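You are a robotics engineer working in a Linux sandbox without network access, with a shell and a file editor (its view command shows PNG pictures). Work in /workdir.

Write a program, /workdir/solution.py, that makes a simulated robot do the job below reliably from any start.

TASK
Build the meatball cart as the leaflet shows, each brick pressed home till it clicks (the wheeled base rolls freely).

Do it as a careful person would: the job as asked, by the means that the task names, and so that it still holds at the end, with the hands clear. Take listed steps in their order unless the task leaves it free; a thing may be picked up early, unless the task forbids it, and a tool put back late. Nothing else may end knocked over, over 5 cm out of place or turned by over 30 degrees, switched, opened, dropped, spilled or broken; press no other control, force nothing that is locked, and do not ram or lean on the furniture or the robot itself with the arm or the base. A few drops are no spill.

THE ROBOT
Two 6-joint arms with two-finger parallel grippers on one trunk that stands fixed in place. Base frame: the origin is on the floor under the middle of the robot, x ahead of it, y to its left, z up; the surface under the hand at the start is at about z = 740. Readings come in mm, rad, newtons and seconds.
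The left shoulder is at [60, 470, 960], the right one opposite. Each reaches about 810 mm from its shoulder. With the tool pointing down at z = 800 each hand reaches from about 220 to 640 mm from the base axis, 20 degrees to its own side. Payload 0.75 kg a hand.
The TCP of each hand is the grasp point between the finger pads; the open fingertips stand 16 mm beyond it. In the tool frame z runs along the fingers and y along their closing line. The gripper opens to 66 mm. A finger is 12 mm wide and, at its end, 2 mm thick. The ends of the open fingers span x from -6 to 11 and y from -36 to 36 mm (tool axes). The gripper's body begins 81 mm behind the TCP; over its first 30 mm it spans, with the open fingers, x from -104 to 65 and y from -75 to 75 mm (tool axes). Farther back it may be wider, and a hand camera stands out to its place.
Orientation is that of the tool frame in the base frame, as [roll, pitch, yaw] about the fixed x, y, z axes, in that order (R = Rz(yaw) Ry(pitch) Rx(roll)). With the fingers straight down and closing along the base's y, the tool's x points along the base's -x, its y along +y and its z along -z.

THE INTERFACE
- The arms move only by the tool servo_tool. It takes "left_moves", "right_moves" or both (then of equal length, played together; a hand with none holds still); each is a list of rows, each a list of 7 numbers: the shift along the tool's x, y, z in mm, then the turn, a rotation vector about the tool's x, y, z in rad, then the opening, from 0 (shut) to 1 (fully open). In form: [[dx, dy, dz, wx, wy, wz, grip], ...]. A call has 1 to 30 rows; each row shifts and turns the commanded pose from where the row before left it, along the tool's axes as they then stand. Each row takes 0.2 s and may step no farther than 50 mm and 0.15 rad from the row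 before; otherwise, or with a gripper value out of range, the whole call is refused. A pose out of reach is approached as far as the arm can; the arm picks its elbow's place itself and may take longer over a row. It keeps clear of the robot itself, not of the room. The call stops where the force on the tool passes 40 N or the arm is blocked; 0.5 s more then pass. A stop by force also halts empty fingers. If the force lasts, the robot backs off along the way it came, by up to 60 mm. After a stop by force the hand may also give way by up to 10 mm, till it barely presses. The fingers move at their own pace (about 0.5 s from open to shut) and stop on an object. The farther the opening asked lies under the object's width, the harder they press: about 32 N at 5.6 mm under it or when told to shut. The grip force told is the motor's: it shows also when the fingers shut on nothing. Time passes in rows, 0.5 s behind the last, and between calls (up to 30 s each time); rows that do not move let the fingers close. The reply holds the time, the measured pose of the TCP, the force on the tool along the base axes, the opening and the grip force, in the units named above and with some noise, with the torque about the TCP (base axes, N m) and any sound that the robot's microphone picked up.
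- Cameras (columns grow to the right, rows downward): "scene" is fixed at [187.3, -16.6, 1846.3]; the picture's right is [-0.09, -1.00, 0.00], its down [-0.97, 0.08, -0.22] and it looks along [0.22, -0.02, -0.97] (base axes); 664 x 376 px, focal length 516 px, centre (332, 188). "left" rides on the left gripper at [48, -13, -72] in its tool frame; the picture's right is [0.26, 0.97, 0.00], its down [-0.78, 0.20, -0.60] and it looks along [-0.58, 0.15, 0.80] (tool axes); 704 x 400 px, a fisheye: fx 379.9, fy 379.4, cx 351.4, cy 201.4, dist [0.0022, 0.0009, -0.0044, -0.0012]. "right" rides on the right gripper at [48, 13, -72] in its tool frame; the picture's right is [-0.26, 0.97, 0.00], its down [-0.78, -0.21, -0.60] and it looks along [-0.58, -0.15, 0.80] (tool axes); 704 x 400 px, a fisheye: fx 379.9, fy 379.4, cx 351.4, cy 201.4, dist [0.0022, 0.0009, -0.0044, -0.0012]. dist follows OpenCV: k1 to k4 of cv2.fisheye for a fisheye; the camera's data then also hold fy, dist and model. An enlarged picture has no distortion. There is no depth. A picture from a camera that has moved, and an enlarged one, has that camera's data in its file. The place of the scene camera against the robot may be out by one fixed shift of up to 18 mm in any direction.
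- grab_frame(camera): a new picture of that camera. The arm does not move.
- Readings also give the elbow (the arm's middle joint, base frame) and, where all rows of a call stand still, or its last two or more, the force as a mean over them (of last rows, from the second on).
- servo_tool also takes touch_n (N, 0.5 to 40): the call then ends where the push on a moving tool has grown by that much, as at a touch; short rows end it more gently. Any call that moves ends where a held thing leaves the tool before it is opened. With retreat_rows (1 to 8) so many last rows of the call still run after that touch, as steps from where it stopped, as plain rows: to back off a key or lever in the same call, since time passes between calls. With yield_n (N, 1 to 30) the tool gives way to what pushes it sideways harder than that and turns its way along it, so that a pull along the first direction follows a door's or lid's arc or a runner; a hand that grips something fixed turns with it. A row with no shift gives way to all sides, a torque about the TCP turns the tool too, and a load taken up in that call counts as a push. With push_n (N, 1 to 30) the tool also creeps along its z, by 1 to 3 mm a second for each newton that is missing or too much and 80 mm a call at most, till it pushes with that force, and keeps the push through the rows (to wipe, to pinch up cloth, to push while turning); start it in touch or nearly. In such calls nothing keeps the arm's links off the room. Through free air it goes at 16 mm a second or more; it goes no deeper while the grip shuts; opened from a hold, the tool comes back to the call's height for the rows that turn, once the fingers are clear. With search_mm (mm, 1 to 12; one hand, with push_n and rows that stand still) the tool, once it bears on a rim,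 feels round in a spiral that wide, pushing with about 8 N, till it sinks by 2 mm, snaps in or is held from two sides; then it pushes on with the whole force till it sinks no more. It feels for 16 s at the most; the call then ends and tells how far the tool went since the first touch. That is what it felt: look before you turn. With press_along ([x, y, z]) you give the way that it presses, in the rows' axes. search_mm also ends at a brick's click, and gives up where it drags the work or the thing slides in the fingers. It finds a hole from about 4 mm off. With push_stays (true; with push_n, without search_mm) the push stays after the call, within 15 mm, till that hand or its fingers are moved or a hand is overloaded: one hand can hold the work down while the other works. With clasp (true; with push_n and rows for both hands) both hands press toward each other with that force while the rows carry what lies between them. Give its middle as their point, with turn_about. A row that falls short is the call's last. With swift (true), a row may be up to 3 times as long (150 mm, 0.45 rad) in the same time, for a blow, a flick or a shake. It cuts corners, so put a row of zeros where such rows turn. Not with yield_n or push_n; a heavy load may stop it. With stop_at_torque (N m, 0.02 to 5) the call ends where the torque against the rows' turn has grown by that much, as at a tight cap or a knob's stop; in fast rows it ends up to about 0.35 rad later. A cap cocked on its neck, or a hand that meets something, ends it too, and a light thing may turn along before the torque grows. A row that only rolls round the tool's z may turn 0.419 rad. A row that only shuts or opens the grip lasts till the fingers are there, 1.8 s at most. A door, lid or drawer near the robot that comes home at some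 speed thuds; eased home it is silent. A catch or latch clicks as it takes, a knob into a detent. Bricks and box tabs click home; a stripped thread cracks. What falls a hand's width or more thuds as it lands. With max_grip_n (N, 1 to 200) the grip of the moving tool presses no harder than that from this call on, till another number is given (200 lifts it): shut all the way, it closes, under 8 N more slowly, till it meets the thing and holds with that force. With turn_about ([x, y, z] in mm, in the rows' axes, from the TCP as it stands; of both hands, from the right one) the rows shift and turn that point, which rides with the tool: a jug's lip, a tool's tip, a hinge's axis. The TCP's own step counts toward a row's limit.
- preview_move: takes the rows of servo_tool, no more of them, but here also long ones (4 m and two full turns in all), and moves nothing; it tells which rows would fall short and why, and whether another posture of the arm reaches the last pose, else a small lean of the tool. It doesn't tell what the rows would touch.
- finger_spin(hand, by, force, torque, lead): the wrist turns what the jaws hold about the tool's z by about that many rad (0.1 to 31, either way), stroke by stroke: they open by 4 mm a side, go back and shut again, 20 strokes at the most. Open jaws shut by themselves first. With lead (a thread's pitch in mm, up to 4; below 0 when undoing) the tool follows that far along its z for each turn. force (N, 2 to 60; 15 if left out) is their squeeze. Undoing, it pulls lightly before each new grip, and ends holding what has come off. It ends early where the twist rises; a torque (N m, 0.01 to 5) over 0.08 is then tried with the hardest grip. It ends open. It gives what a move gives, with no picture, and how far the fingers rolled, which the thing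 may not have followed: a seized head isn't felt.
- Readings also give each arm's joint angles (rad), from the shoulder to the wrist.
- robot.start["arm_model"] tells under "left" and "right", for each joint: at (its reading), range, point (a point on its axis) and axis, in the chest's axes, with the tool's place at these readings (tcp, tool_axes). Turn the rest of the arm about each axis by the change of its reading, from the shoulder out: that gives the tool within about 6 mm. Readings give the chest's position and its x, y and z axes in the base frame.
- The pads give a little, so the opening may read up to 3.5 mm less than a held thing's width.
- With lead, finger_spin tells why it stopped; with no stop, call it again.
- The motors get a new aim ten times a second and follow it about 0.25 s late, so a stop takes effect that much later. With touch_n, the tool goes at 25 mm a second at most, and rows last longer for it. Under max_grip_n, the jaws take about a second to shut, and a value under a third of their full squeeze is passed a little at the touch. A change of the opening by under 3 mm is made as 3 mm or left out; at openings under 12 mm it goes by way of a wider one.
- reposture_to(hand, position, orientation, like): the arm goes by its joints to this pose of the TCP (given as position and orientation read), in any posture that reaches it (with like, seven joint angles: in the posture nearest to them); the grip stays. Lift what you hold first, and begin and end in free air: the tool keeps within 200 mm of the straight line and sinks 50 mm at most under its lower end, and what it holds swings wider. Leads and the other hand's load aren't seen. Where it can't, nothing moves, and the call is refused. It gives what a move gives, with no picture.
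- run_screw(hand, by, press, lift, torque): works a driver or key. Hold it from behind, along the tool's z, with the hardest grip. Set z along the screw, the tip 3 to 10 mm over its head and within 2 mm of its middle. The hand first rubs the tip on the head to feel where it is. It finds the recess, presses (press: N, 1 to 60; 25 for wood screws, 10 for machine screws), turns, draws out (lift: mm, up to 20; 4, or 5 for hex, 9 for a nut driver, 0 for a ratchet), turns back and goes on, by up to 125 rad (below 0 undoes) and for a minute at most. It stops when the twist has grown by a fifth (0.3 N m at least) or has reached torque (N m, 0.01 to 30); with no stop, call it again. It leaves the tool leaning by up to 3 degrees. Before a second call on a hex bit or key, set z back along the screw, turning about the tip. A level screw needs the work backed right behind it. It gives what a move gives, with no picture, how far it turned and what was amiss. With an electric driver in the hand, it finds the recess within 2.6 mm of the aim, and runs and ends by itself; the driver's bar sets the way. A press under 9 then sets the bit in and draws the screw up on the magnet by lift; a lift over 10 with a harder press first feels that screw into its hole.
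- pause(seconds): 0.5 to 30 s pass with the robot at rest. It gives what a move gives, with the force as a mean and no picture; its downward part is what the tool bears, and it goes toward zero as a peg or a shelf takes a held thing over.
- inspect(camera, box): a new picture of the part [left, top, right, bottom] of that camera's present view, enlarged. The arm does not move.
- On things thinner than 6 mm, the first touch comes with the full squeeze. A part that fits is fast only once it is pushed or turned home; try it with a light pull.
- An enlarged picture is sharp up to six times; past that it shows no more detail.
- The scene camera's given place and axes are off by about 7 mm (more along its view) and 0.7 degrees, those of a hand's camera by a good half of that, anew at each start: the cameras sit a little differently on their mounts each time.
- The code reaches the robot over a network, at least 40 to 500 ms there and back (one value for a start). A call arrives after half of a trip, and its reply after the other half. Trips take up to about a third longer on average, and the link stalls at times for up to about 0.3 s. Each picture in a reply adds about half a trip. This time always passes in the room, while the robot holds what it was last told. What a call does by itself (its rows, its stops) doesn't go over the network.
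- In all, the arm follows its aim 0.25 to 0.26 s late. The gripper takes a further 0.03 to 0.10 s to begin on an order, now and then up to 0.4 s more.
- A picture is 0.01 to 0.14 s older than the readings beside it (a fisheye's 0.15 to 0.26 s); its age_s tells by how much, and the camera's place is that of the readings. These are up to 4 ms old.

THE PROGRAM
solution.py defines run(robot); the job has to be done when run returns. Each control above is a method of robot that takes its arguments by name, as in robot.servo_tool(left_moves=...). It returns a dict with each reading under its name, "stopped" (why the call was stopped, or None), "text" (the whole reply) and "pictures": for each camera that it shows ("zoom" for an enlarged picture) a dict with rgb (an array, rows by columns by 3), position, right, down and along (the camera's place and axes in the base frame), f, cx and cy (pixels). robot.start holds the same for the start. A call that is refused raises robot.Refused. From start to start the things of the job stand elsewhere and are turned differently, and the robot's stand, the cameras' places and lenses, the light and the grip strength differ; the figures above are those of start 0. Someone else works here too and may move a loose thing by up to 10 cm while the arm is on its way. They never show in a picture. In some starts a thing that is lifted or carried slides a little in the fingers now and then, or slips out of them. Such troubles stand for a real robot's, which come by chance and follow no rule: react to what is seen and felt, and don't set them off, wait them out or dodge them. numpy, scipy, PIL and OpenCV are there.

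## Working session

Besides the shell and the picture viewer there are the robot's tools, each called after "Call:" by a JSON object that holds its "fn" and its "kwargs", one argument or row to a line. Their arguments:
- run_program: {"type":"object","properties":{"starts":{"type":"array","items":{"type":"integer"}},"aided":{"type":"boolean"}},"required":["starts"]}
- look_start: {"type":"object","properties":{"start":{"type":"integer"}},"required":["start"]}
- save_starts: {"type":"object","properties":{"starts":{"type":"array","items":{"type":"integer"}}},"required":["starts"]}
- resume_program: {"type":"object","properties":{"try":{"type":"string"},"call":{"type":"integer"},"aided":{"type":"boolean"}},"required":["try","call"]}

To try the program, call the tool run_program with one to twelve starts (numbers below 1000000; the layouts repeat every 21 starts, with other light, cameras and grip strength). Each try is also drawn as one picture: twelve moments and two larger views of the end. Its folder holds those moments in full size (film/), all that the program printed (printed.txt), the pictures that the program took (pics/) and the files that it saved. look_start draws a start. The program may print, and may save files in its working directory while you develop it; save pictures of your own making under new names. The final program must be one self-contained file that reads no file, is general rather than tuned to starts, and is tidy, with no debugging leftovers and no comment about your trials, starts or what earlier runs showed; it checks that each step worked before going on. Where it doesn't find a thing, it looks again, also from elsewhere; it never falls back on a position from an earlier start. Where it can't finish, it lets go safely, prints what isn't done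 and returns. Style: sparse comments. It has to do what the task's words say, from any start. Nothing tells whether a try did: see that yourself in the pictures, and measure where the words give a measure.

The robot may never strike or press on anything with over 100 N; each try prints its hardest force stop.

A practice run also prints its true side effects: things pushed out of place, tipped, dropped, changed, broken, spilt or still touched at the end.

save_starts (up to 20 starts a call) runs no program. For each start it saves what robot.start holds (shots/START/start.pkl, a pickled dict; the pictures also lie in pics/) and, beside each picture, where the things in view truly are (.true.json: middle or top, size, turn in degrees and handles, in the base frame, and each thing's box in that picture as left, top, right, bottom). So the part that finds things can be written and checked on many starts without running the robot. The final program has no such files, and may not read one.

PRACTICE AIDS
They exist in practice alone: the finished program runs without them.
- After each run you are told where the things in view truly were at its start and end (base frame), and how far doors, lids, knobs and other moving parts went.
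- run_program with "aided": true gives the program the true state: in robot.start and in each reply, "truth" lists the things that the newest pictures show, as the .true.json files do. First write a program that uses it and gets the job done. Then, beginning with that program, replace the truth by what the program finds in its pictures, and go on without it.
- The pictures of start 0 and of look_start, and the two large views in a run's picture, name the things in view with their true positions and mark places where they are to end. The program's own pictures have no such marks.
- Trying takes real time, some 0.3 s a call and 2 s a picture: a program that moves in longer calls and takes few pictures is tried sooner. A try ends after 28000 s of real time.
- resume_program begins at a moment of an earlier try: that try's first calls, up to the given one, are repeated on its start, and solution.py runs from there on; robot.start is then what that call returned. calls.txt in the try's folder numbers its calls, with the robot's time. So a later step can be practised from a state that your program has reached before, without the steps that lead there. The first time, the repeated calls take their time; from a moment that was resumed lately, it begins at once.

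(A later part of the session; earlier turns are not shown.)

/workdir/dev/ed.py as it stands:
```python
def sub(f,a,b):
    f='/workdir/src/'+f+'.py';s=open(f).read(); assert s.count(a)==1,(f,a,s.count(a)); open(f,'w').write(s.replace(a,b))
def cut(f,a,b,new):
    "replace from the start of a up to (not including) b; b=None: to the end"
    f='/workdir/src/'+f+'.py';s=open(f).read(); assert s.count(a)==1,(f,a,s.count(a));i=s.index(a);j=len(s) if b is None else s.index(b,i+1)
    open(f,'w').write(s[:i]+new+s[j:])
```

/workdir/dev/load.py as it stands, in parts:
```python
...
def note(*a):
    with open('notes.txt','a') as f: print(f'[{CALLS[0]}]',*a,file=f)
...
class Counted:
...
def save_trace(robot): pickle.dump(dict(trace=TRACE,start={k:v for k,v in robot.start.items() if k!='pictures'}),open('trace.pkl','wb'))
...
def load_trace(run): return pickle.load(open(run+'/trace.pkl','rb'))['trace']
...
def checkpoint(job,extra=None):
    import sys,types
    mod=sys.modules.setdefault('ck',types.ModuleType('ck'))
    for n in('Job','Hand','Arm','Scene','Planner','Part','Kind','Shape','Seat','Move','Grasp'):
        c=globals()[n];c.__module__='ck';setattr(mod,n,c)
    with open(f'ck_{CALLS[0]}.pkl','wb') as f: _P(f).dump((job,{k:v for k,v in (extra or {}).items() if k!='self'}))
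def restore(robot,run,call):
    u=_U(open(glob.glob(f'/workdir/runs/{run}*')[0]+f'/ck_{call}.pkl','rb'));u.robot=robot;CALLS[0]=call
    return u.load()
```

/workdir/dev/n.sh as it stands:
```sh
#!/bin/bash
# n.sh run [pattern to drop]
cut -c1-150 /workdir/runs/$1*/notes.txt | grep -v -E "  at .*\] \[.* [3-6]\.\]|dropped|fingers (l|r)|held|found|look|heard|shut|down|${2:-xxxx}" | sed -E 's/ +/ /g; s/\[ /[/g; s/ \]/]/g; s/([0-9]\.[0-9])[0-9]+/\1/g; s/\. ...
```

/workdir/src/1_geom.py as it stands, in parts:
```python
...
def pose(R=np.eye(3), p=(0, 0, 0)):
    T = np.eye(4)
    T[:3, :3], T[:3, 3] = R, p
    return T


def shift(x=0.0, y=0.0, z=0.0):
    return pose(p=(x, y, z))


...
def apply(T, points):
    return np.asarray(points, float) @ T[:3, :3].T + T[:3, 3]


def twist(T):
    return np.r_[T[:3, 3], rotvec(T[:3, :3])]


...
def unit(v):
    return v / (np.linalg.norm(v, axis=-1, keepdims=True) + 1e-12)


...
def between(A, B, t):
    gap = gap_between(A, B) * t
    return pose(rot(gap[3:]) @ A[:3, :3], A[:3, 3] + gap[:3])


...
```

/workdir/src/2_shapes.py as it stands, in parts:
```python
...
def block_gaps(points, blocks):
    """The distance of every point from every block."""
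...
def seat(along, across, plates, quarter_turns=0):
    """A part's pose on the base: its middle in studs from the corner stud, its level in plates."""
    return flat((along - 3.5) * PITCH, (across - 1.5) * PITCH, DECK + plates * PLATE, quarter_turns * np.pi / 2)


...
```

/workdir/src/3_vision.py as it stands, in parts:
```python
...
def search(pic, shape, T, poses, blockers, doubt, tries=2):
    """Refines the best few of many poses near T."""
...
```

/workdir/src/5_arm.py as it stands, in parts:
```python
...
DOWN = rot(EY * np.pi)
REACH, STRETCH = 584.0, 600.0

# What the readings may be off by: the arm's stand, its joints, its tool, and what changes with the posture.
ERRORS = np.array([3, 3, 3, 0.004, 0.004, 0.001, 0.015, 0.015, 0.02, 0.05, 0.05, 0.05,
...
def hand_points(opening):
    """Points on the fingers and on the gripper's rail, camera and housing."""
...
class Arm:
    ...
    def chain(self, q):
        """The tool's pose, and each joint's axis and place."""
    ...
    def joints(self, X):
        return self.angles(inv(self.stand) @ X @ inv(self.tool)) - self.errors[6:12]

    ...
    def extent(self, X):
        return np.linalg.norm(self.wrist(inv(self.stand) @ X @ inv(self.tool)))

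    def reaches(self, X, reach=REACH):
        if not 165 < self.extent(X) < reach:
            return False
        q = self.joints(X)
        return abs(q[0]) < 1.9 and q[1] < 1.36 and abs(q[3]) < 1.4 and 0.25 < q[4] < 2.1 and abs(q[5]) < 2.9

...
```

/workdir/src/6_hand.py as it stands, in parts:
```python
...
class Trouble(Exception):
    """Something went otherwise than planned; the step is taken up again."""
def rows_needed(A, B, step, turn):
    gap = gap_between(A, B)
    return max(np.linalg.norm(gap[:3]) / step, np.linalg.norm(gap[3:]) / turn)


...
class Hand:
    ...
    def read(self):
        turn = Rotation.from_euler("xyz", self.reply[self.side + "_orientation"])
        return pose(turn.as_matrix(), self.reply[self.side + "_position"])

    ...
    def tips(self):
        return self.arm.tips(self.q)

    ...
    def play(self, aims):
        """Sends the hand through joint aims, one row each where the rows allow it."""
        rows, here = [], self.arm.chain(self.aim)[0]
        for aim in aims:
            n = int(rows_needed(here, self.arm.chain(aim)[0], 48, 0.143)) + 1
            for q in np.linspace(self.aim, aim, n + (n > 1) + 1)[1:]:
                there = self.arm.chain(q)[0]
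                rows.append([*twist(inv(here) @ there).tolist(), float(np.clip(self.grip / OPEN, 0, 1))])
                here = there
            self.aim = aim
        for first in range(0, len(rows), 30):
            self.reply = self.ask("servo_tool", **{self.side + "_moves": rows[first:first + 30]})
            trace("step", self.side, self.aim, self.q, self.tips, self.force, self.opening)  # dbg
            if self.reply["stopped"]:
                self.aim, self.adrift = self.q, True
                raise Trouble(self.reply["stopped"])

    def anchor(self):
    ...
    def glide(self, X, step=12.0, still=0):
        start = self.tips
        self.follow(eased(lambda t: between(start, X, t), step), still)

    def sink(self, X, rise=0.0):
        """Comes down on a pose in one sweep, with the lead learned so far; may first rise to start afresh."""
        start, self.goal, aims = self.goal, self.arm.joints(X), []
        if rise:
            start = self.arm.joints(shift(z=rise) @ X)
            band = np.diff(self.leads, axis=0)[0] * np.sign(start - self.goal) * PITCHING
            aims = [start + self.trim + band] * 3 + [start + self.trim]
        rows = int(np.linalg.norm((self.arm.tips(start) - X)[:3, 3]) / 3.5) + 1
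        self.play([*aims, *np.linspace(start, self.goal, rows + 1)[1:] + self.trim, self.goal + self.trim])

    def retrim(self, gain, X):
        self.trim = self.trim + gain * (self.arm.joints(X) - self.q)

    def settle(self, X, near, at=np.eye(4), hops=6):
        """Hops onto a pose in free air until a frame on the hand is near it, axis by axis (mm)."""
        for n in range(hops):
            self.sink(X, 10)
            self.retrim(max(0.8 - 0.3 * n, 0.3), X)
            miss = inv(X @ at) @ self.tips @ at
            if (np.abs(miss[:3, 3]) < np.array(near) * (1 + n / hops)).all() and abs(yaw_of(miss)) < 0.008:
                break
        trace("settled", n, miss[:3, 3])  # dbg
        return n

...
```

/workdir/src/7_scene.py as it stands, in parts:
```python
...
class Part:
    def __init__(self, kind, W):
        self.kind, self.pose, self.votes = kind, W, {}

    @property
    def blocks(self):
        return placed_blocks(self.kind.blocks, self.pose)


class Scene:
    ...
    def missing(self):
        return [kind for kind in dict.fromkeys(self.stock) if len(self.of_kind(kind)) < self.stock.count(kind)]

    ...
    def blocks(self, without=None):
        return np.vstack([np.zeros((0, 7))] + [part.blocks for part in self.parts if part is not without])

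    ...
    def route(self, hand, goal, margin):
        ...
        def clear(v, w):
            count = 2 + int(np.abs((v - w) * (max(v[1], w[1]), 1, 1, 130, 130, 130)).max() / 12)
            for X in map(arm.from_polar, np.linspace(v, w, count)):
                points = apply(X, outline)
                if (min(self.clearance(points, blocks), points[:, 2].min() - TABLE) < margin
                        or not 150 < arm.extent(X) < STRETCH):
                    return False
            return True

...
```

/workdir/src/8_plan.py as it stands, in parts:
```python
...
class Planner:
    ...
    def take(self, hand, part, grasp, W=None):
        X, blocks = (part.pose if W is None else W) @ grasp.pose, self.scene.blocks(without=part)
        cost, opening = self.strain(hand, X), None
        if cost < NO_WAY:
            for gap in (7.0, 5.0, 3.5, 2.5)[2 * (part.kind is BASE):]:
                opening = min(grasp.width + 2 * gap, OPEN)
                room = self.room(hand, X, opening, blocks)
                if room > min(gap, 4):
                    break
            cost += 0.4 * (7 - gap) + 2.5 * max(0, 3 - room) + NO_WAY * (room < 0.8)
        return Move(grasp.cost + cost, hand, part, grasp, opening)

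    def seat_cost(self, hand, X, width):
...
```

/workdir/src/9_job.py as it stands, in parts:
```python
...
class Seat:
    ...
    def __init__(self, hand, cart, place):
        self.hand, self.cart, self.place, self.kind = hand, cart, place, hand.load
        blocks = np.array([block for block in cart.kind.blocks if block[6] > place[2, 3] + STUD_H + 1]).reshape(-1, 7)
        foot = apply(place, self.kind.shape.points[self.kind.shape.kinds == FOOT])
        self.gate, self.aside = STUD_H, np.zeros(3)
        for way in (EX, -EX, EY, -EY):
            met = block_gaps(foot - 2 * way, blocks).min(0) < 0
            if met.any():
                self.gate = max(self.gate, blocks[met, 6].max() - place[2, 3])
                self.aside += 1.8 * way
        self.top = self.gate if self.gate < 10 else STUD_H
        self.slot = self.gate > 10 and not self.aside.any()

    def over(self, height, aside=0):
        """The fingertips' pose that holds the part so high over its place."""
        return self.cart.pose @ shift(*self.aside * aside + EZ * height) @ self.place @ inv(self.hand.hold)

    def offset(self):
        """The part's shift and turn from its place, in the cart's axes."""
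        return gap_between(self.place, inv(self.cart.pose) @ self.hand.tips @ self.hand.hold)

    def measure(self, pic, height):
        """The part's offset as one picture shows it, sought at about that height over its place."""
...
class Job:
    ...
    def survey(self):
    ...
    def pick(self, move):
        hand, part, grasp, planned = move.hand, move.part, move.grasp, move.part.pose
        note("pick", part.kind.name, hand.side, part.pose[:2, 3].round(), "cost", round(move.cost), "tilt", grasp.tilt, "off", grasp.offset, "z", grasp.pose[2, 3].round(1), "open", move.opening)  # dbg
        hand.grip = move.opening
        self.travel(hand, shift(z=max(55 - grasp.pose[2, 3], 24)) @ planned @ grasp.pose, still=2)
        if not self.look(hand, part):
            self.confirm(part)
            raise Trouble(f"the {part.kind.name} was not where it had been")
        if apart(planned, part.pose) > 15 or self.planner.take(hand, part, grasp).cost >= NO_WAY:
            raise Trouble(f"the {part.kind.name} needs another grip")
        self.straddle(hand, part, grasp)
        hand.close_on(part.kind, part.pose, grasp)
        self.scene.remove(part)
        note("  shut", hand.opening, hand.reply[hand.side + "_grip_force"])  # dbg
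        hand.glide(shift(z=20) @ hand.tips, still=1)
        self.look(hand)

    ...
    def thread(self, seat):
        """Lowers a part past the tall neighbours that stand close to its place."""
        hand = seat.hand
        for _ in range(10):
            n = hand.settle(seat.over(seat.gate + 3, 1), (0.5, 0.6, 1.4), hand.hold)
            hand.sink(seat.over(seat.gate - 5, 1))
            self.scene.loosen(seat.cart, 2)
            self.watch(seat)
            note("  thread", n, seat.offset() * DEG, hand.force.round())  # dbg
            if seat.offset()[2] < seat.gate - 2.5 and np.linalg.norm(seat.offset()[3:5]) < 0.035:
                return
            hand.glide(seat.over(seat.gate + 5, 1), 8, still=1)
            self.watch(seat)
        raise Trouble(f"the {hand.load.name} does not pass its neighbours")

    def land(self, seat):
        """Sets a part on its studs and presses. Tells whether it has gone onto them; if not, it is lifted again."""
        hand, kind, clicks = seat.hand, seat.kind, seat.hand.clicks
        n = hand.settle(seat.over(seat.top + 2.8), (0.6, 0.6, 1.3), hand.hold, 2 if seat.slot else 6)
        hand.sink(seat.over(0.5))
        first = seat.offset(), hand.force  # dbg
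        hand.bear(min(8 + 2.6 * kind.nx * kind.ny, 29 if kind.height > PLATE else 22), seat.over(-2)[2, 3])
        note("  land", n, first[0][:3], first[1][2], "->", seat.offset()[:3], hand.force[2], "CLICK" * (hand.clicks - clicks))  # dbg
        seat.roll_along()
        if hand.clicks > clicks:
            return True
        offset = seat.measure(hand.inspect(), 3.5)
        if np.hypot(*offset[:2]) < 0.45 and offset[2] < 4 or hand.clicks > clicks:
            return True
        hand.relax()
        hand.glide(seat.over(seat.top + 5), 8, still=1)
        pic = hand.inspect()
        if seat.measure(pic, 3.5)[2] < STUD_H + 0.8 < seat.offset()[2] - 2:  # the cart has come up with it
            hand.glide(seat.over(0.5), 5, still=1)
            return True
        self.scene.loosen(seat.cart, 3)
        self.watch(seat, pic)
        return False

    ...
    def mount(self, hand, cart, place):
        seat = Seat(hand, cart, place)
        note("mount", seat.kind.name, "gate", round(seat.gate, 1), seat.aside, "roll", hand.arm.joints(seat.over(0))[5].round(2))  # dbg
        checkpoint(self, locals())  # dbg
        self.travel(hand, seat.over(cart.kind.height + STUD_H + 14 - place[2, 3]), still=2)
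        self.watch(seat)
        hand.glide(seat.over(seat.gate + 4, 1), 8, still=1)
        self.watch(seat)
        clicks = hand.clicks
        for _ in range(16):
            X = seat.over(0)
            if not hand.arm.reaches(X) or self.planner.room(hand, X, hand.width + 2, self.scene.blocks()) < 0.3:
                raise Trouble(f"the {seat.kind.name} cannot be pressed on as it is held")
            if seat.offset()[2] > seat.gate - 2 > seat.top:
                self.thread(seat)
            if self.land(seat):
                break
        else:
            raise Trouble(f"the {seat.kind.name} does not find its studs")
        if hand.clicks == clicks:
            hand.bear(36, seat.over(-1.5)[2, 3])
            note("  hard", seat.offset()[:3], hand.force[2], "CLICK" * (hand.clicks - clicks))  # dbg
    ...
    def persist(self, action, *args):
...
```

```bash
cd /workdir; grep inspect runs/022_start5/calls.txt | awk '{printf "%s ",$1}' | cut -c150-330; echo; cut -c1-170 runs/022_start5/notes.txt | grep -E "land|hard|thumb" | head -8; python3 dev/show.py 022_start5 165,176,185 og && echo ok
```

```text
57 162 164 166 176 178 182 185 187 195 199 205 208 213 216 220 222 224 232 235 243 246 249 

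[77]   land 1 [1.4  0.49 3.57] 8.2 -> [-0.62  0.5  -0.34] 26.7 CLICK
[100]   land 4 [ 1.9  -0.37  4.22] 7.9 -> [-1.05 -0.31  0.16] 24.7 CLICK
[134]   land 0 [1.53 0.21 3.56] 8.5 -> [0.27 0.29 0.32] 13.8 CLICK
[172]   land 2 [0.51 0.71 3.42] 8.4 -> [-1.04  0.97  0.32] 19.9 CLICK
[194]   land 5 [ 4.94 -0.71  9.56] 27.7 -> [ 4.94 -0.71  9.56] 27.7 
[231]   land 5 [ 4.59  1.79 10.2 ] 36.7 -> [ 4.59  1.79 10.2 ] 36.7 
[242]   land 5 [ 6.85  1.53 11.13] 34.9 -> [ 6.85  1.53 11.13] 34.9 Traceback (most recent call last):
  File "/workdir/dev/show.py", line 8, in <module>
    pic=load_pic(run,c);T=[t for t in TR if t[0]=='track' and t[2]==c]
  File "<string>", line 28, in load_pic
ValueError: 165 is not in list
```

```bash
cd /workdir; python3 dev/show.py 022_start5 164,176,185 og && echo ok; ls runs/022_start5/film
```

```text
ok
00_0s.png
01_22s.png
02_44s.png
03_96s.png
04_124s.png
05_148s.png
06_192s.png
07_228s.png
08_282s.png
09_334s.png
10_420s.png
11_480s.png
```

View /tmp/s.png

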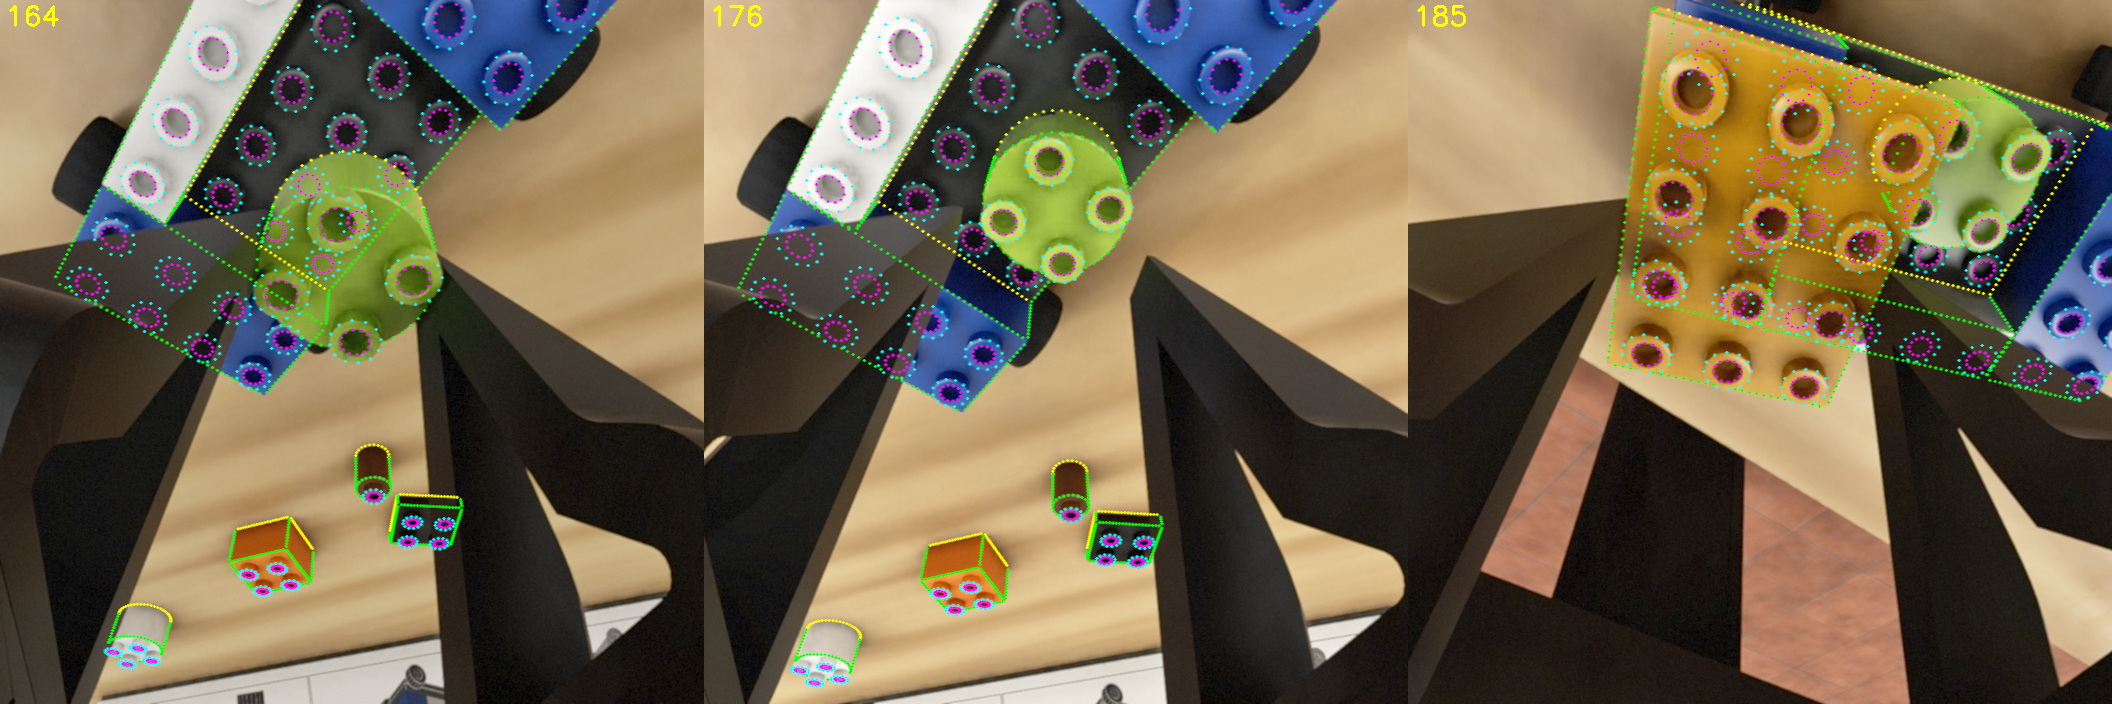

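```bash
cd /workdir; cat > dev/rep.py <<'E'
import sys
exec(open('/workdir/dev/load.py').read())
TR=load_trace(glob.glob(f'/workdir/runs/{sys.argv[1]}*')[0]);a,b=int(sys.argv[2]),int(sys.argv[3]);s=sys.argv[4]
for t in TR:
    if t[0]=='reply' and a<=t[1]<=b:
        r=t[3];print(t[1],round(r['time'],1),r[s+'_position'],r[s+'_contact_force'],r[s+'_opening'],r[s+'_grip_force'],r['stopped'] or '',r.get('heard') or '',*( [r[s+'_joint angles']] if len(sys.argv)>5 else []))
E
python3 dev/rep.py 022_start5 180 194 left; python3 dev/rep.py 022_start0 167 171 right j; grep -E "^ *(170|171) " runs/022_start0/calls.txt | cut -c1-300; python3 - <<'E'
import pickle
d=pickle.load(open('/workdir/shots/0/start.pkl','rb'))
m=d['arm_model']['right']
print(m['range'])
E
```

```text
180 339.0 [501.6, 487.3, 756.2] [4.1, 0.6, 7.5] 46.7 28.2  
181 340.6 [501.5, 486.8, 776.8] [9.8, 1.7, -7.6] 46.7 27.5  
183 347.9 [397.7, 232.2, 827.7] [10.1, -7.8, -5.0] 46.7 27.5  
184 350.3 [378.3, 212.7, 828.9] [10.9, -8.1, -4.1] 46.7 28.0  
186 352.5 [377.1, 213.7, 818.0] [-4.5, 4.0, 3.1] 46.7 28.3  
188 355.2 [379.5, 212.0, 818.5] [2.8, -2.3, 5.2] 46.7 28.1  
189 358.0 [381.4, 211.2, 821.8] [3.7, -1.7, 12.6] 40.3 26.4  
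190 360.3 [379.7, 211.5, 821.8] [-0.1, -0.2, 13.6] 40.3 26.5  
191 362.5 [379.2, 211.2, 821.4] [-0.3, -0.1, 16.4] 40.3 26.4  
192 364.8 [379.8, 210.6, 821.4] [4.8, -6.2, 16.5] 40.3 27.2  
193 367.0 [377.5, 213.3, 820.6] [-7.8, 3.7, 20.2] 40.3 26.8  
194 368.3 [380.0, 209.1, 820.2] [-6.6, 3.4, 27.7] 40.3 26.2  
168 310.2 [224.1, -355.0, 818.2] [7.2, 3.5, -2.9] 61.0 0.1   [0.641, -0.094, 0.0, 2.628, -0.052, 0.616, -1.276]
170 311.5 [225.0, -354.5, 817.8] [4.4, 1.7, 4.9] 61.0 0.1   [0.641, -0.094, 0.0, 2.632, -0.054, 0.607, -1.274]
171 312.3 [224.9, -354.5, 817.7] [3.8, 2.3, 3.1] 61.0 0.1   [0.641, -0.094, 0.0, 2.632, -0.054, 0.607, -1.274]
170 311.5 s servo_tool
171 312.3 s servo_tool
[[-3.05433, 3.05433], [-1.81514, 1.22173], [0.0, 0.0], [0.03491, 3.10669], [-3.05433, 3.05433], [-1.8326, 2.19911], [-3.05433, 3.05433]]
```

```bash
cd /workdir; cat > solution.py <<'E'
exec(open('/workdir/dev/load.py').read())
def run(robot):
    r=robot.start
    T=pose(Rotation.from_euler('xyz',r['right_orientation']).as_matrix(),r['right_position'])
    def prev(poses):
        rows=[];here=T
        for X in poses:
            rows.append([*twist(inv(here)@X).tolist(),1.0]);here=X
        return robot.preview_move(right_moves=rows)
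    p=prev([shift(z=-60)@T]);print({k:v for k,v in p.items() if k!='pictures'})
    p=prev([shift(x=100)@T,shift(100,0,-60)@T]);print(p['text'])
    out=[]
    for (x,y) in [(224,-355),(250,-340),(200,-300),(200,-200),(200,-100),(250,-470),(200,-620)]:
        line=''
        for yaw in np.arange(-3,3.1,1.0):
            az=np.arctan2(y+470,x-60)
            X=pose(rot(EZ*(az-yaw*0.8))@DOWN,(x,y,756))
            A=shift(120*np.cos(az),120*np.sin(az),80)@X
            mid=between(T,A,.5);mid[:3,3]=(380,-400,860)
            up=shift(100,0,40)@T
            t=prev([up,mid,A,shift(z=80)@X,X])['text']
            out.append((x,y,yaw,t))
    import pickle;pickle.dump(out,open('prev.pkl','wb'))
E
```

```text
(no output)
```

Call:
{"fn": "resume_program", "kwargs": {
  "try": "022_start0",
  "call": 169
}}

```text
start 0: the program ran to its end; ended at 315 s after 51 calls; force stops 0; side effects: none; picture: runs/023_start0/film.png
truly, at the start (base frame, mm): dark grey wheeled base middle [520.0, -4.0, 758.0], turned 179.0 degrees; blue two-by-four brick middle [307.0, -173.0, 752.0], turned -87.0 degrees; blue two-by-four brick middle [415.0, 317.0, 752.0], turned -3.0 degrees; white one-by-four brick middle [276.0, 293.0, 752.0], turned 94.0 degrees; light green round brick middle [440.0, -232.0, 752.0], turned 150.0 degrees; yellow three-by-four building plate middle [220.0, -361.0, 745.0], turned 111.0 degrees; yellow three-by-four building plate middle [567.0, 137.0, 745.0], turned 76.0 degrees; grey round brick middle [434.0, -513.0, 752.0], turned -97.0 degrees; black two-by-two building plate middle [462.0, -144.0, 745.0], turned 84.0 degrees; orange two-by-two brick middle [320.0, -81.0, 752.0], turned 88.0 degrees; white round brick middle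 [218.0, -99.0, 752.0], turned 33.0 degrees; red round brick middle [263.0, 174.0, 752.0], turned 104.0 degrees; brown round brick middle [407.0, -73.0, 752.0], turned 11.0 degrees; white one-by-four window frame middle [406.0, 93.0, 761.0], turned -110.0 degrees; white one-by-four window frame middle [503.0, -220.0, 761.0], turned -121.0 degrees; red two-by-eight building plate middle [352.0, -298.0, 745.0], turned -4.0 degrees
truly, at the end (base frame, mm): dark grey wheeled base middle [453.0, -627.0, 758.0], turned -43.0 degrees; blue two-by-four brick middle [488.0, -660.0, 784.0], turned -133.0 degrees; blue two-by-four brick middle [418.0, -595.0, 784.0], turned -133.0 degrees; white one-by-four brick middle [469.0, -610.0, 784.0], turned -43.0 degrees; light green round brick middle [442.0, -639.0, 784.0], turned 137.0 degrees; yellow three-by-four building plate middle [220.0, -361.0, 745.0], turned 111.0 degrees; yellow three-by-four building plate middle [567.0, 137.0, 745.0], turned 76.0 degrees; grey round brick middle [434.0, -513.0, 752.0], turned -97.0 degrees; black two-by-two building plate middle [462.0, -144.0, 745.0], turned 84.0 degrees; orange two-by-two brick middle [320.0, -81.0, 752.0], turned 88.0 degrees; white round brick middle [218.0, -99.0, 752.0], turned 33.0 degrees; red round brick middle [263.0, 174.0, 752.0], turned 104.0 degrees; brown round brick middle [407.0, -73.0, 752.0], turned 11.0 degrees; white one-by-four window frame middle [406.0, 93.0, 761.0], turned -110.0 degrees; white one-by-four window frame middle [503.0, -220.0, 761.0], turned -121.0 degrees; red two-by-eight building plate middle [352.0, -298.0, 745.0], turned -4.0 degrees
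{'stopped': None, 'text': "right hand would fall short: row 1 (row 1: the arm would meet the robot's body; short by 60.0 mm and 0.0 rad; no clear posture reaches the last pose from here; it does with the tool turned by [-0.192, 0.489, -0.017] rad about the base axes)", 'right hand would fall short': "row 1 (row 1: the arm would meet the robot's body; short by 60.0 mm and 0.0 rad; no clear posture reaches the last pose from here; it does with the tool turned by [-0.192, 0.489, -0.017] rad about the base axes)"}
every row is in reach
```

```bash
cd /workdir; python3 - <<'E'
import pickle,re
o=pickle.load(open('runs/023_start0/prev.pkl','rb'))
last=None
for x,y,yaw,t in o:
    if (x,y)!=last: print(); print((x,y),end=': ');last=(x,y)
    m=re.search(r'row (\d): (.*?); short by ([\d.]+)',t)
    print(f'{yaw*.8:+.1f}', 'ok' if not m else f'r{m[1]} {m[2][-12:]} {m[3]}',end=' | ')
E
```

```text
(224, -355): -2.4 ok | -1.6 r5 robot's body 57.0 | -0.8 r5 robot's body 62.0 | +0.0 r5 robot's body 39.0 | +0.8 r5 robot's body 7.0 | +1.6 r5 robot's body 58.0 | +2.4 r3 he shoulder) 114.0 | 
(250, -340): -2.4 ok | -1.6 ok | -0.8 r5 robot's body 5.0 | +0.0 ok | +0.8 ok | +1.6 ok | +2.4 r3 he shoulder) 116.0 | 
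(200, -300): -2.4 r5 robot's body 50.0 | -1.6 r4 robot's body 7.0 | -0.8 r4 robot's body 24.0 | +0.0 r4 robot's body 20.0 | +0.8 r5 robot's body 43.0 | +1.6 r4 robot's body 13.0 | +2.4 r2 he shoulder) 4.0 | 
(200, -200): -2.4 r5 robot's body 70.0 | -1.6 r5 robot's body 75.0 | -0.8 r4 robot's body 31.0 | +0.0 r4 robot's body 32.0 | +0.8 r5 robot's body 73.0 | +1.6 r4 robot's body 9.0 | +2.4 r2 he shoulder) 8.0 | 
(200, -100): -2.4 r5 robot's body 79.0 | -1.6 r5 robot's body 68.0 | -0.8 r4 robot's body 34.0 | +0.0 r4 robot's body 39.0 | +0.8 r4 robot's body 5.0 | +1.6 r5 robot's body 80.0 | +2.4 r2 he shoulder) 10.0 | 
(250, -470): -2.4 r5 robot's body 17.0 | -1.6 r5 robot's body 6.0 | -0.8 ok | +0.0 ok | +0.8 ok | +1.6 r3 he shoulder) 77.0 | +2.4 r3 he shoulder) 52.0 | 
(200, -620): -2.4 r5 robot's body 52.0 | -1.6 r4 robot's body 7.0 | -0.8 r5 robot's body 35.0 | +0.0 r5 robot's body 10.0 | +0.8 r3 he shoulder) 326.0 | +1.6 r3 he shoulder) 259.0 | +2.4 r3 he shoulder) 164.0 | 
```

View /workdir/runs/022_start0/film/09_334s.png

```text
The path /workdir/runs/022_start0/film/09_334s.png does not exist. Please provide a valid path.
```

```bash
cd /workdir; cat > dev/t26.py <<'E'
exec(open('/workdir/dev/load.py').read())
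import re
o=pickle.load(open('runs/023_start0/prev.pkl','rb'))
P=hand_points(66.0);D=[]
for x,y,yaw,t in o:
    az=np.arctan2(y+470,x-60);X=pose(rot(EZ*(az-yaw*0.8))@DOWN,(x,y,756))
    m=re.search(r'row (\d): (.*?); short by ([\d.]+)',t)
    if not m: D.append((0,apply(X@TIPS,P),(x,y,yaw)));continue
    if 'body' not in m[2]: continue
    s=float(m[3])
    if m[1]=='5': X=shift(z=s)@X
    else: X=shift(s*np.cos(az),s*np.sin(az),80)@X
    D.append((1,apply(X@TIPS,P),(x,y,yaw)))
def dist(Q,X0,Z0):
    a,b=Q[:,0]-X0,Q[:,2]-Z0
    return (np.hypot(a.clip(0),b.clip(0))+np.maximum(a,b).clip(max=0)).min()
R=[]
for X0 in range(80,200,5):
  for Z0 in range(800,1000,5):
    d=np.array([dist(Q,X0,Z0) for h,Q,_ in D]);h=np.array([h for h,_,_ in D])
    m=np.median(d[h==1]);R.append((np.std(d[h==1])+np.sum((m-d[h==0]).clip(0))/5,X0,Z0,m))
R.sort();print(R[:4])
_,X0,Z0,m=R[0]
print([(h,k,round(dist(Q,X0,Z0))) for h,Q,k in D])
E
python3 dev/t26.py; ls runs/022_start0/film
```

```text
[(6.377687420252286, 195, 850, -18.5), (6.377687420252287, 180, 835, -3.5), (6.377687420252287, 185, 840, -8.5), (6.377687420252287, 190, 845, -13.5)]
[(0, (224, -355, -3.0), -12), (1, (224, -355, -2.0), -18), (1, (224, -355, -1.0), -18), (1, (224, -355, 0.0), -18), (1, (224, -355, 1.0), -20), (1, (224, -355, 2.0), -19), (0, (250, -340, -3.0), 2), (0, (250, -340, -2.0), -18), (1, (250, -340, -1.0), -18), (0, (250, -340, 0.0), -16), (0, (250, -340, 1.0), -16), (0, (250, -340, 2.0), -16), (1, (200, -300, -3.0), -16), (1, (200, -300, -2.0), -18), (1, (200, -300, -1.0), -18), (1, (200, -300, 0.0), -19), (1, (200, -300, 1.0), -17), (1, (200, -300, 2.0), -20), (1, (200, -200, -3.0), -18), (1, (200, -200, -2.0), -18), (1, (200, -200, -1.0), -18), (1, (200, -200, 0.0), -19), (1, (200, -200, 1.0), -19), (1, (200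, -200, 2.0), -19), (1, (200, -100, -3.0), -18), (1, (200, -100, -2.0), -17), (1, (200, -100, -1.0), -19), (1, (200, -100, 0.0), -20), (1, (200, -100, 1.0), -19), (1, (200, -100, 2.0), -20), (1, (250, -470, -3.0), -13), (1, (250, -470, -2.0), -16), (0, (250, -470, -1.0), -12), (0, (250, -470, 0.0), -12), (0, (250, -470, 1.0), -12), (1, (200, -620, -3.0), -38), (1, (200, -620, -2.0), -23), (1, (200, -620, -1.0), -15), (1, (200, -620, 0.0), -47)]
00_0s.png
01_26s.png
02_85s.png
03_117s.png
04_148s.png
05_187s.png
06_250s.png
07_310s.png
08_384s.png
09_484s.png
10_601s.png
11_726s.png
```

View /workdir/runs/022_start0/film/08_384s.png

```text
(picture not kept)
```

```bash
cd /workdir; cat >> dev/t26.py <<'E'
for h,Q,k in D:
    if h:
        d=np.maximum(Q[:,0]-X0,Q[:,2]-Z0);n=d.argmin();print(k,Q[n].round(),P[n].round(),'minx',Q[:,0].min().round(),Q[Q[:,0].argmin(),2].round())
E
python3 dev/t26.py | tail -n +3 | awk 'NR%2==0'
```

```text
(224, -355, -1.0) [ 175. -362.  832.] [ 10.  48. -28.] minx 144.0 900.0
(224, -355, 1.0) [ 165. -372.  830.] [ 50. -28. -82.] minx 153.0 830.0
(250, -340, -1.0) [ 177. -351.  822.] [ 19.  70. -76.] minx 170.0 842.0
(200, -300, -2.0) [ 177. -323.  832.] [ -9.  39. -10.] minx 93.0 932.0
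(200, -300, 0.0) [ 176. -269.  830.] [ 6. 38. -8.] minx 135.0 918.0
(200, -300, 2.0) [ 175. -312.  830.] [  6. -38.  -8.] minx 135.0 918.0
(200, -200, -2.0) [ 177. -235.  830.] [-10.  41. -14.] minx 79.0 926.0
(200, -200, 0.0) [ 176. -164.  830.] [ 6. 38. -8.] minx 133.0 956.0
(200, -200, 2.0) [ 176. -220.  830.] [  6. -38.  -8.] minx 132.0 904.0
(200, -100, -2.0) [ 178. -139.  830.] [-13.  44. -21.] minx 77.0 920.0
(200, -100, 0.0) [174. -60. 830.] [ 6. 38. -8.] minx 132.0 918.0
(200, -100, 2.0) [ 175. -131.  830.] [  6. -38.  -8.] minx 128.0 904.0
(250, -470, -2.0) [ 179. -443.  824.] [-33.  70. -76.] minx 173.0 844.0
(200, -620, -2.0) [ 172. -606.  826.] [ 6. 37. -4.] minx 130.0 918.0
(200, -620, 0.0) [ 148. -645.  794.] [ 13. -55. -43.] minx 124.0 848.0
```

```bash
cd /workdir; cat > /tmp/e.py <<'E'
exec(open('/workdir/dev/ed.py').read())
sub('5_arm','''REACH, STRETCH = 584.0, 600.0
''','''REACH, STRETCH = 584.0, 600.0
STAND_FRONT, STAND_TOP = 182.0, 837.0  # the robot keeps its hands out of this corner
''')
sub('5_arm','''    def reaches(self, X, reach=REACH):
        if not 165 < self.extent(X) < reach:
            return False
''','''    def meets_stand(self, X):
        if X[0, 3] > 330:
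            return False
        points = apply(self.chain(self.joints(X) + SAG)[0] @ TIPS, hand_points(OPEN))
        return ((points[:, 0] < STAND_FRONT) & (points[:, 2] < STAND_TOP)).any()

    def reaches(self, X, reach=REACH):
        if not 165 < self.extent(X) < reach or self.meets_stand(X):
            return False
''')
sub('7_scene','''                        or not 150 < arm.extent(X) < STRETCH):''','''                        or not 150 < arm.extent(X) < STRETCH or arm.meets_stand(X)):''')
sub('6_hand','''            if self.reply["stopped"]:
                self.aim, self.adrift = self.q, True
                raise Trouble(self.reply["stopped"])
''','''            slipped = self.load and self.grip == 0 and not self.holding
            if self.reply["stopped"] or slipped and first + 30 < len(rows):
                self.aim, self.adrift = self.q, True
                raise Trouble(self.reply["stopped"] or "the grip is lost")
        if np.abs(self.aim - self.q).max() > 0.15:
            self.aim, self.adrift = self.q, True
            raise Trouble("the arm does not follow")
        if rows and slipped:
            raise Trouble("the grip is lost")
''')
cut('6_hand','    def sink(','    def retrim','''    def sink(self, X, rise=0.0, slant=0.0):
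        """Comes down on a pose in one sweep, with the lead learned so far; may first rise to start afresh."""
        start, self.goal, aims = self.goal, self.arm.joints(X), []
        if rise:
            start = self.arm.joints(shift(*rise * (EZ + slant)) @ X)
            band = np.diff(self.leads, axis=0)[0] * np.sign(start - self.goal) * PITCHING
            aims = [start + self.trim + band] * 3 + [start + self.trim]
        rows = int(np.linalg.norm((self.arm.tips(start) - X)[:3, 3]) / 3.5) + 1
        self.play([*aims, *np.linspace(start, self.goal, rows + 1)[1:] + self.trim, self.goal + self.trim])

''')
sub('6_hand','at=np.eye(4), hops=6):','at=np.eye(4), hops=6, slant=0.0):')
sub('6_hand','self.sink(X, 10)','self.sink(X, 10, slant)')
cut('9_job','        self.gate, self.aside = STUD_H','    def offset','''        self.gate, self.aside = STUD_H, np.zeros(3)
        for way in (EX, -EX, EY, -EY):
            met = block_gaps(foot - 2 * way, blocks).min(0) < 0
            if met.any():
                self.gate = max(self.gate, blocks[met, 6].max() - place[2, 3])
                self.aside += way
        self.slot = self.gate > 10 and not self.aside.any()
        # Beside one neighbour the part comes in at a slant and rolls the cart a little, which lines the two up.
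        radial = unit((cart.pose[:3, 3] - hand.arm.shoulder) * (1, 1, 0))
        self.slant = 0.35 * radial * np.sign(radial @ cart.pose[:3, :3] @ self.aside)
        self.hover = 12.0 if self.aside[0] else (self.gate if self.gate < 10 else STUD_H) + 2.8

    def over(self, height):
        """The fingertips' pose that holds the part so high on the way to its place."""
        way = EZ * height + self.slant * (np.clip(height, 2, self.gate + 12) - STUD_H)
        return shift(*way) @ self.cart.pose @ shift(*self.aside * (-1.5, -0.1, 0)) @ self.place @ inv(self.hand.hold)

''')
sub('9_job','''            n = hand.settle(seat.over(seat.gate + 3, 1), (0.5, 0.6, 1.4), hand.hold)
            hand.sink(seat.over(seat.gate - 5, 1))''','''            n = hand.settle(seat.over(seat.gate + 3), np.array([0.5, 0.6, 1.4]) + np.abs(seat.aside), hand.hold, 6, seat.slant)
            hand.sink(seat.over(seat.gate - 5))''')
sub('9_job','hand.glide(seat.over(seat.gate + 5, 1), 8, still=1)','hand.glide(seat.over(seat.gate + 7), 8, still=1)')
sub('9_job','hand.settle(seat.over(seat.top + 2.8), (0.6, 0.6, 1.3), hand.hold, 2 if seat.slot else 6)','hand.settle(seat.over(seat.hover), (0.6, 0.6, 1.3), hand.hold, 2 if seat.slot else 6, seat.slant)')
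sub('9_job','hand.glide(seat.over(seat.top + 5), 8, still=1)','hand.glide(seat.over(seat.hover + 4), 8, still=1)')
sub('9_job','hand.glide(seat.over(seat.gate + 4, 1), 8, still=1)','hand.glide(seat.over(seat.gate + 4), 8, still=1)')
sub('9_job','if seat.offset()[2] > seat.gate - 2 > seat.top:','if seat.offset()[2] > seat.gate - 2 > 10:')
sub('7_scene','''        self.kind, self.pose, self.votes = kind, W, {}
''','''        self.kind, self.pose, self.votes = kind, W, {}
        self.misses = []  # the hand's poses at which taking it failed
''')
sub('8_plan','''            cost += 0.4 * (7 - gap) + 2.5 * max(0, 3 - room) + NO_WAY * (room < 0.8)
''','''            cost += 0.4 * (7 - gap) + 2.5 * max(0, 3 - room) + NO_WAY * (room < 0.8)
            cost += sum(12 * np.exp(-rows_needed(X, miss, 40, 0.4)) for miss in part.misses)
''')
sub('9_job','''        hand.grip = move.opening
''','''        hand.grip = move.opening
        part.misses.append(planned @ grasp.pose)
''')
E
python3 /tmp/e.py; cat > dev/sol_full.py <<'E'
exec(open('/workdir/dev/load.py').read())
RESUME=None
def run(robot):
    try: main(Counted(robot))
    except SystemExit as e: print('EXIT',e)
    finally: save_trace(robot)
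def main(robot):
    if RESUME:
        J,x=restore(robot,*RESUME)
        for p in J.scene.parts: p.__dict__.setdefault('misses',[])
        once=[1]
        if 'place' in x: J.persist(lambda:not once or once.pop() and J.mount(x['hand'],x['cart'],x['place']) or True)
    else:
        J=Job(robot);J.survey()
        note('missing',[k.name for k in J.scene.missing()])
        J.persist(J.set_up)
    for n,(step,kind,place) in list(enumerate(LEAFLET))[len(STOCK)-len(J.scene.stock):]:
        checkpoint(J)
        J.persist(J.add,kind,place);note('DONE',n,kind.name,'cpu',round(time.process_time()))
    print('all done')
E
cat > dev/res.sh <<'E'
#!/bin/bash
# res.sh [run call]
if [ -n "$1" ]; then sed "s/^RESUME=None/RESUME=('$1',$2)/" /workdir/dev/sol_full.py > /workdir/solution.py; else cp /workdir/dev/sol_full.py /workdir/solution.py; fi
python3 -c "exec(open('/workdir/solution.py').read())"
E
chmod +x dev/res.sh; dev/res.sh 022_start2 392
```

```text
(no output)
```

Call:
{"fn": "resume_program", "kwargs": {
  "try": "022_start2",
  "call": 392
}}

```text
start 2: the program ran to its end; ended at 1161 s after 300 calls; force stops 0; side effects: none; picture: runs/024_start2/film.png
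truly, at the start (base frame, mm): dark grey wheeled base middle [443.0, -74.0, 758.0], turned -68.0 degrees; blue two-by-four brick middle [296.0, -195.0, 752.0], turned -151.0 degrees; blue two-by-four brick middle [547.0, 230.0, 752.0], turned 74.0 degrees; white one-by-four brick middle [443.0, 196.0, 752.0], turned 169.0 degrees; light green round brick middle [394.0, -291.0, 752.0], turned 14.0 degrees; yellow three-by-four building plate middle [411.0, -640.0, 745.0], turned -149.0 degrees; yellow three-by-four building plate middle [395.0, 127.0, 745.0], turned 72.0 degrees; grey round brick middle [473.0, -390.0, 752.0], turned -104.0 degrees; black two-by-two building plate middle [576.0, -210.0, 745.0], turned 111.0 degrees; orange two-by-two brick middle [565.0, 4.0, 752.0], turned 146.0 degrees; white round brick middle [326.0, -319.0, 752.0], turned 134.0 degrees; red round brick middle [555.0, 148.0, 752.0], turned 0.0 degrees; brown round brick middle [230.0, 12.0, 752.0], turned -25.0 degrees; white one-by-four window frame middle [292.0, 2.0, 761.0], turned 26.0 degrees; white one-by-four window frame middle [451.0, -200.0, 761.0], turned 120.0 degrees; red two-by-eight building plate middle [579.0, -352.0, 745.0], turned 23.0 degrees
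truly, at the end (base frame, mm): dark grey wheeled base middle [528.0, -561.0, 758.0], turned -169.0 degrees; blue two-by-four brick middle [481.0, -570.0, 784.0], turned 101.0 degrees; blue two-by-four brick middle [575.0, -552.0, 784.0], turned -79.0 degrees; white one-by-four brick middle [533.0, -585.0, 784.0], turned 11.0 degrees; light green round brick middle [525.0, -545.0, 784.0], turned 11.0 degrees; yellow three-by-four building plate middle [489.0, -569.0, 796.0], turned 101.0 degrees; yellow three-by-four building plate middle [568.0, -554.0, 796.0], turned -79.0 degrees; grey round brick middle [525.0, -545.0, 803.0], turned -79.0 degrees; black two-by-two building plate middle [525.0, -545.0, 816.0], turned 101.0 degrees; orange two-by-two brick middle [497.0, -567.0, 809.0], turned 11.0 degrees; white round brick middle [563.0, -571.0, 809.0], turned 101.0 degrees; red round brick middle [509.0, -589.0, 809.0], turned -167.0 degrees; brown round brick middle [547.0, -533.0, 809.0], turned -15.0 degrees; white one-by-four window frame middle [473.0, -572.0, 819.0], turned -79.0 degrees; white one-by-four window frame middle [583.0, -551.0, 819.0], turned 101.0 degrees; red two-by-eight building plate middle [528.0, -561.0, 841.0], turned 11.0 degrees
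all done
```

```bash
cd /workdir; dev/n.sh 024_start2 "  at |put" | cut -c1-110 | head -90
```

```text
392 mount orange 2x2 gate 19.2 [-1 0 0] roll -0.3
401 thread 2 [-2.2 2.3 15.4 0.1 0.0 -0.1] [-11 3 3]
405 land 0 [4.6 0.0 3.1] 5.1 -> [5.0 -0.0 -0.2] 15.3 CLICK
409 pick red 1x1 round left [557 143] cost 5 tilt -0.2 off 0 z 6.2 open 29.6
425 pick red 1x1 round right [358 -48] cost 3 tilt -0.0 off 2 z 9.7 open 29.6
432 mount red 1x1 round gate 19.2 [0 -1 0] roll 1.1
442 thread 2 [3.7 -1.6 14.3 -0.1 -0.2 0.2] [2 -1 4]
444 land 0 [2.3 -0.2 3.8] 11.0 -> [2.3 -0.2 3.8] 11.0 
445 seen [0.8 0.3 3.9 0.2 -0.1 -0.0] 0.6 267
448 seen [3.2 -2.6 8.6 -0.3 -0.5 -0.0] 0.6 271
454 land 3 [0.6 -0.8 2.4] 6.3 -> [-1.3 -0.8 -0.3] 7.5 CLICK
458 DONE 10 red 1x1 round cpu 18
458 pick brown 1x1 round right [231 9] cost 3 tilt -0.0 off 2 z 9.7 open 29.6
466 mount brown 1x1 round gate 19.2 [1 0 0] roll -0.2
474 thread 1 [-0.2 -0.3 13.4 0.0 -0.0 0.0] [4 -1 2]
478 land 1 [-1.0 -0.2 2.2] 5.4 -> [-2.2 -0.4 -0.4] 11.6 CLICK
482 DONE 11 brown 1x1 round cpu 25
482 pick window frame right [293 -1] cost 2 tilt -0.0 off 0 z 28.9 open 29.6
488 mount window frame gate 19.2 [-1 0 0] roll 1.1
497 thread 1 [-1.7 1.5 14.6 0.0 -0.0 0.2] [-9 2 2]
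501 land 0 [4.0 -0.4 2.8] 5.8 -> [4.4 -0.8 -0.7] 15.1 CLICK
505 DONE 12 window frame cpu 27
505 pick window frame right [450 -205] cost 3 tilt -0.0 off 0 z 28.9 open 29.6
512 mount window frame gate 19.2 [1 0 0] roll -1.8
522 thread 3 [2.9 -0.8 12.3 0.2 0.2 -0.2] [22 -3 -2]
527 land 0 [-0.1 0.0 2.7] 0.0 -> [-6.3 -0.2 -1.0] 12.3 CLICK
531 DONE 13 window frame cpu 30
531 pick red 2x8 right [575 -358] cost 0 tilt -0.0 off 0 z 0.8 open 45.6
537 mount red 2x8 gate 4.3 [0 0 0] roll -0.3
546 land 1 [1.0 -0.3 2.6] 6.8 -> [0.0 -0.4 -0.8] 19.5 CLICK
550 DONE 14 red 2x8 cpu 31
550 pick white 2x2 left [286 250] cost 2 tilt -0.0 off 0 z 6.2 open 45.6
563 pick white 2x2 right [280 -1] cost 0 tilt -0.0 off 0 z 6.2 open 45.6
571 mount white 2x2 gate 4.3 [0 0 0] roll -0.3
581 land 2 [0.7 0.0 3.4] 6.8 -> [-0.3 -0.1 -0] 9.2 CLICK
585 DONE 15 white 2x2 cpu 34
585 pick red sloped right [315 -121] cost 1 tilt -0.0 off 0 z 6.2 open 45.6
591 mount red sloped gate 19.2 [-1 0 0] roll -0.3
600 thread 2 [-2.0 1.6 14.2 0.2 0.3 -0.1] [-9 3 1]
605 land 0 [5.5 -0.2 4.3] 6.4 -> [5.5 -0.7 0.7] 24.0 
606 seen [-0.9 -0.0 1.6 -0.4 -0.3 0.5] 0.8 453
609 seen [-0.9 0.0 1.5 -0.0 -0.4 0.5] 0.8 450
614 hard [4.0 0.0 0.1] 31.5 CLICK
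618 DONE 16 red sloped cpu 36
618 pick red sloped left [479 309] cost 3 tilt -0.0 off 0 z 6.2 open 45.6
632 pick red sloped right [302 -11] cost 1 tilt -0.0 off 0 z 6.2 open 45.6
640 mount red sloped gate 19.2 [1 0 0] roll -0.2
650 thread 3 [3.5 -1.1 13.0 0.0 -0.0 0.3] [21 -3 -1]
659 land 2 [-1.2 -0.3 4.5] 0.9 -> [-4.8 -0.7 0.9] 24.9 
660 seen [0.8 -0.0 1.5 -0.1 -0.0 -0.1] 0.7 124
663 seen [0.8 -0.1 1.4 0.1 -0.7 -0.1] 0.7 117
669 hard [-8.1 -0.4 -0.2] 34.9 CLICK
673 DONE 17 red sloped cpu 39
673 pick yellow round right [410 -464] cost 0 tilt -0.0 off 0 z 6.2 open 45.6
679 mount yellow round gate 4.3 [0 0 0] roll -0.3
688 land 1 [1.0 -0.2 3.0] 7.6 -> [0.2 -0.4 -0.8] 20.4 CLICK
692 DONE 18 yellow round cpu 41
```

View /workdir/runs/024_start2/film.png

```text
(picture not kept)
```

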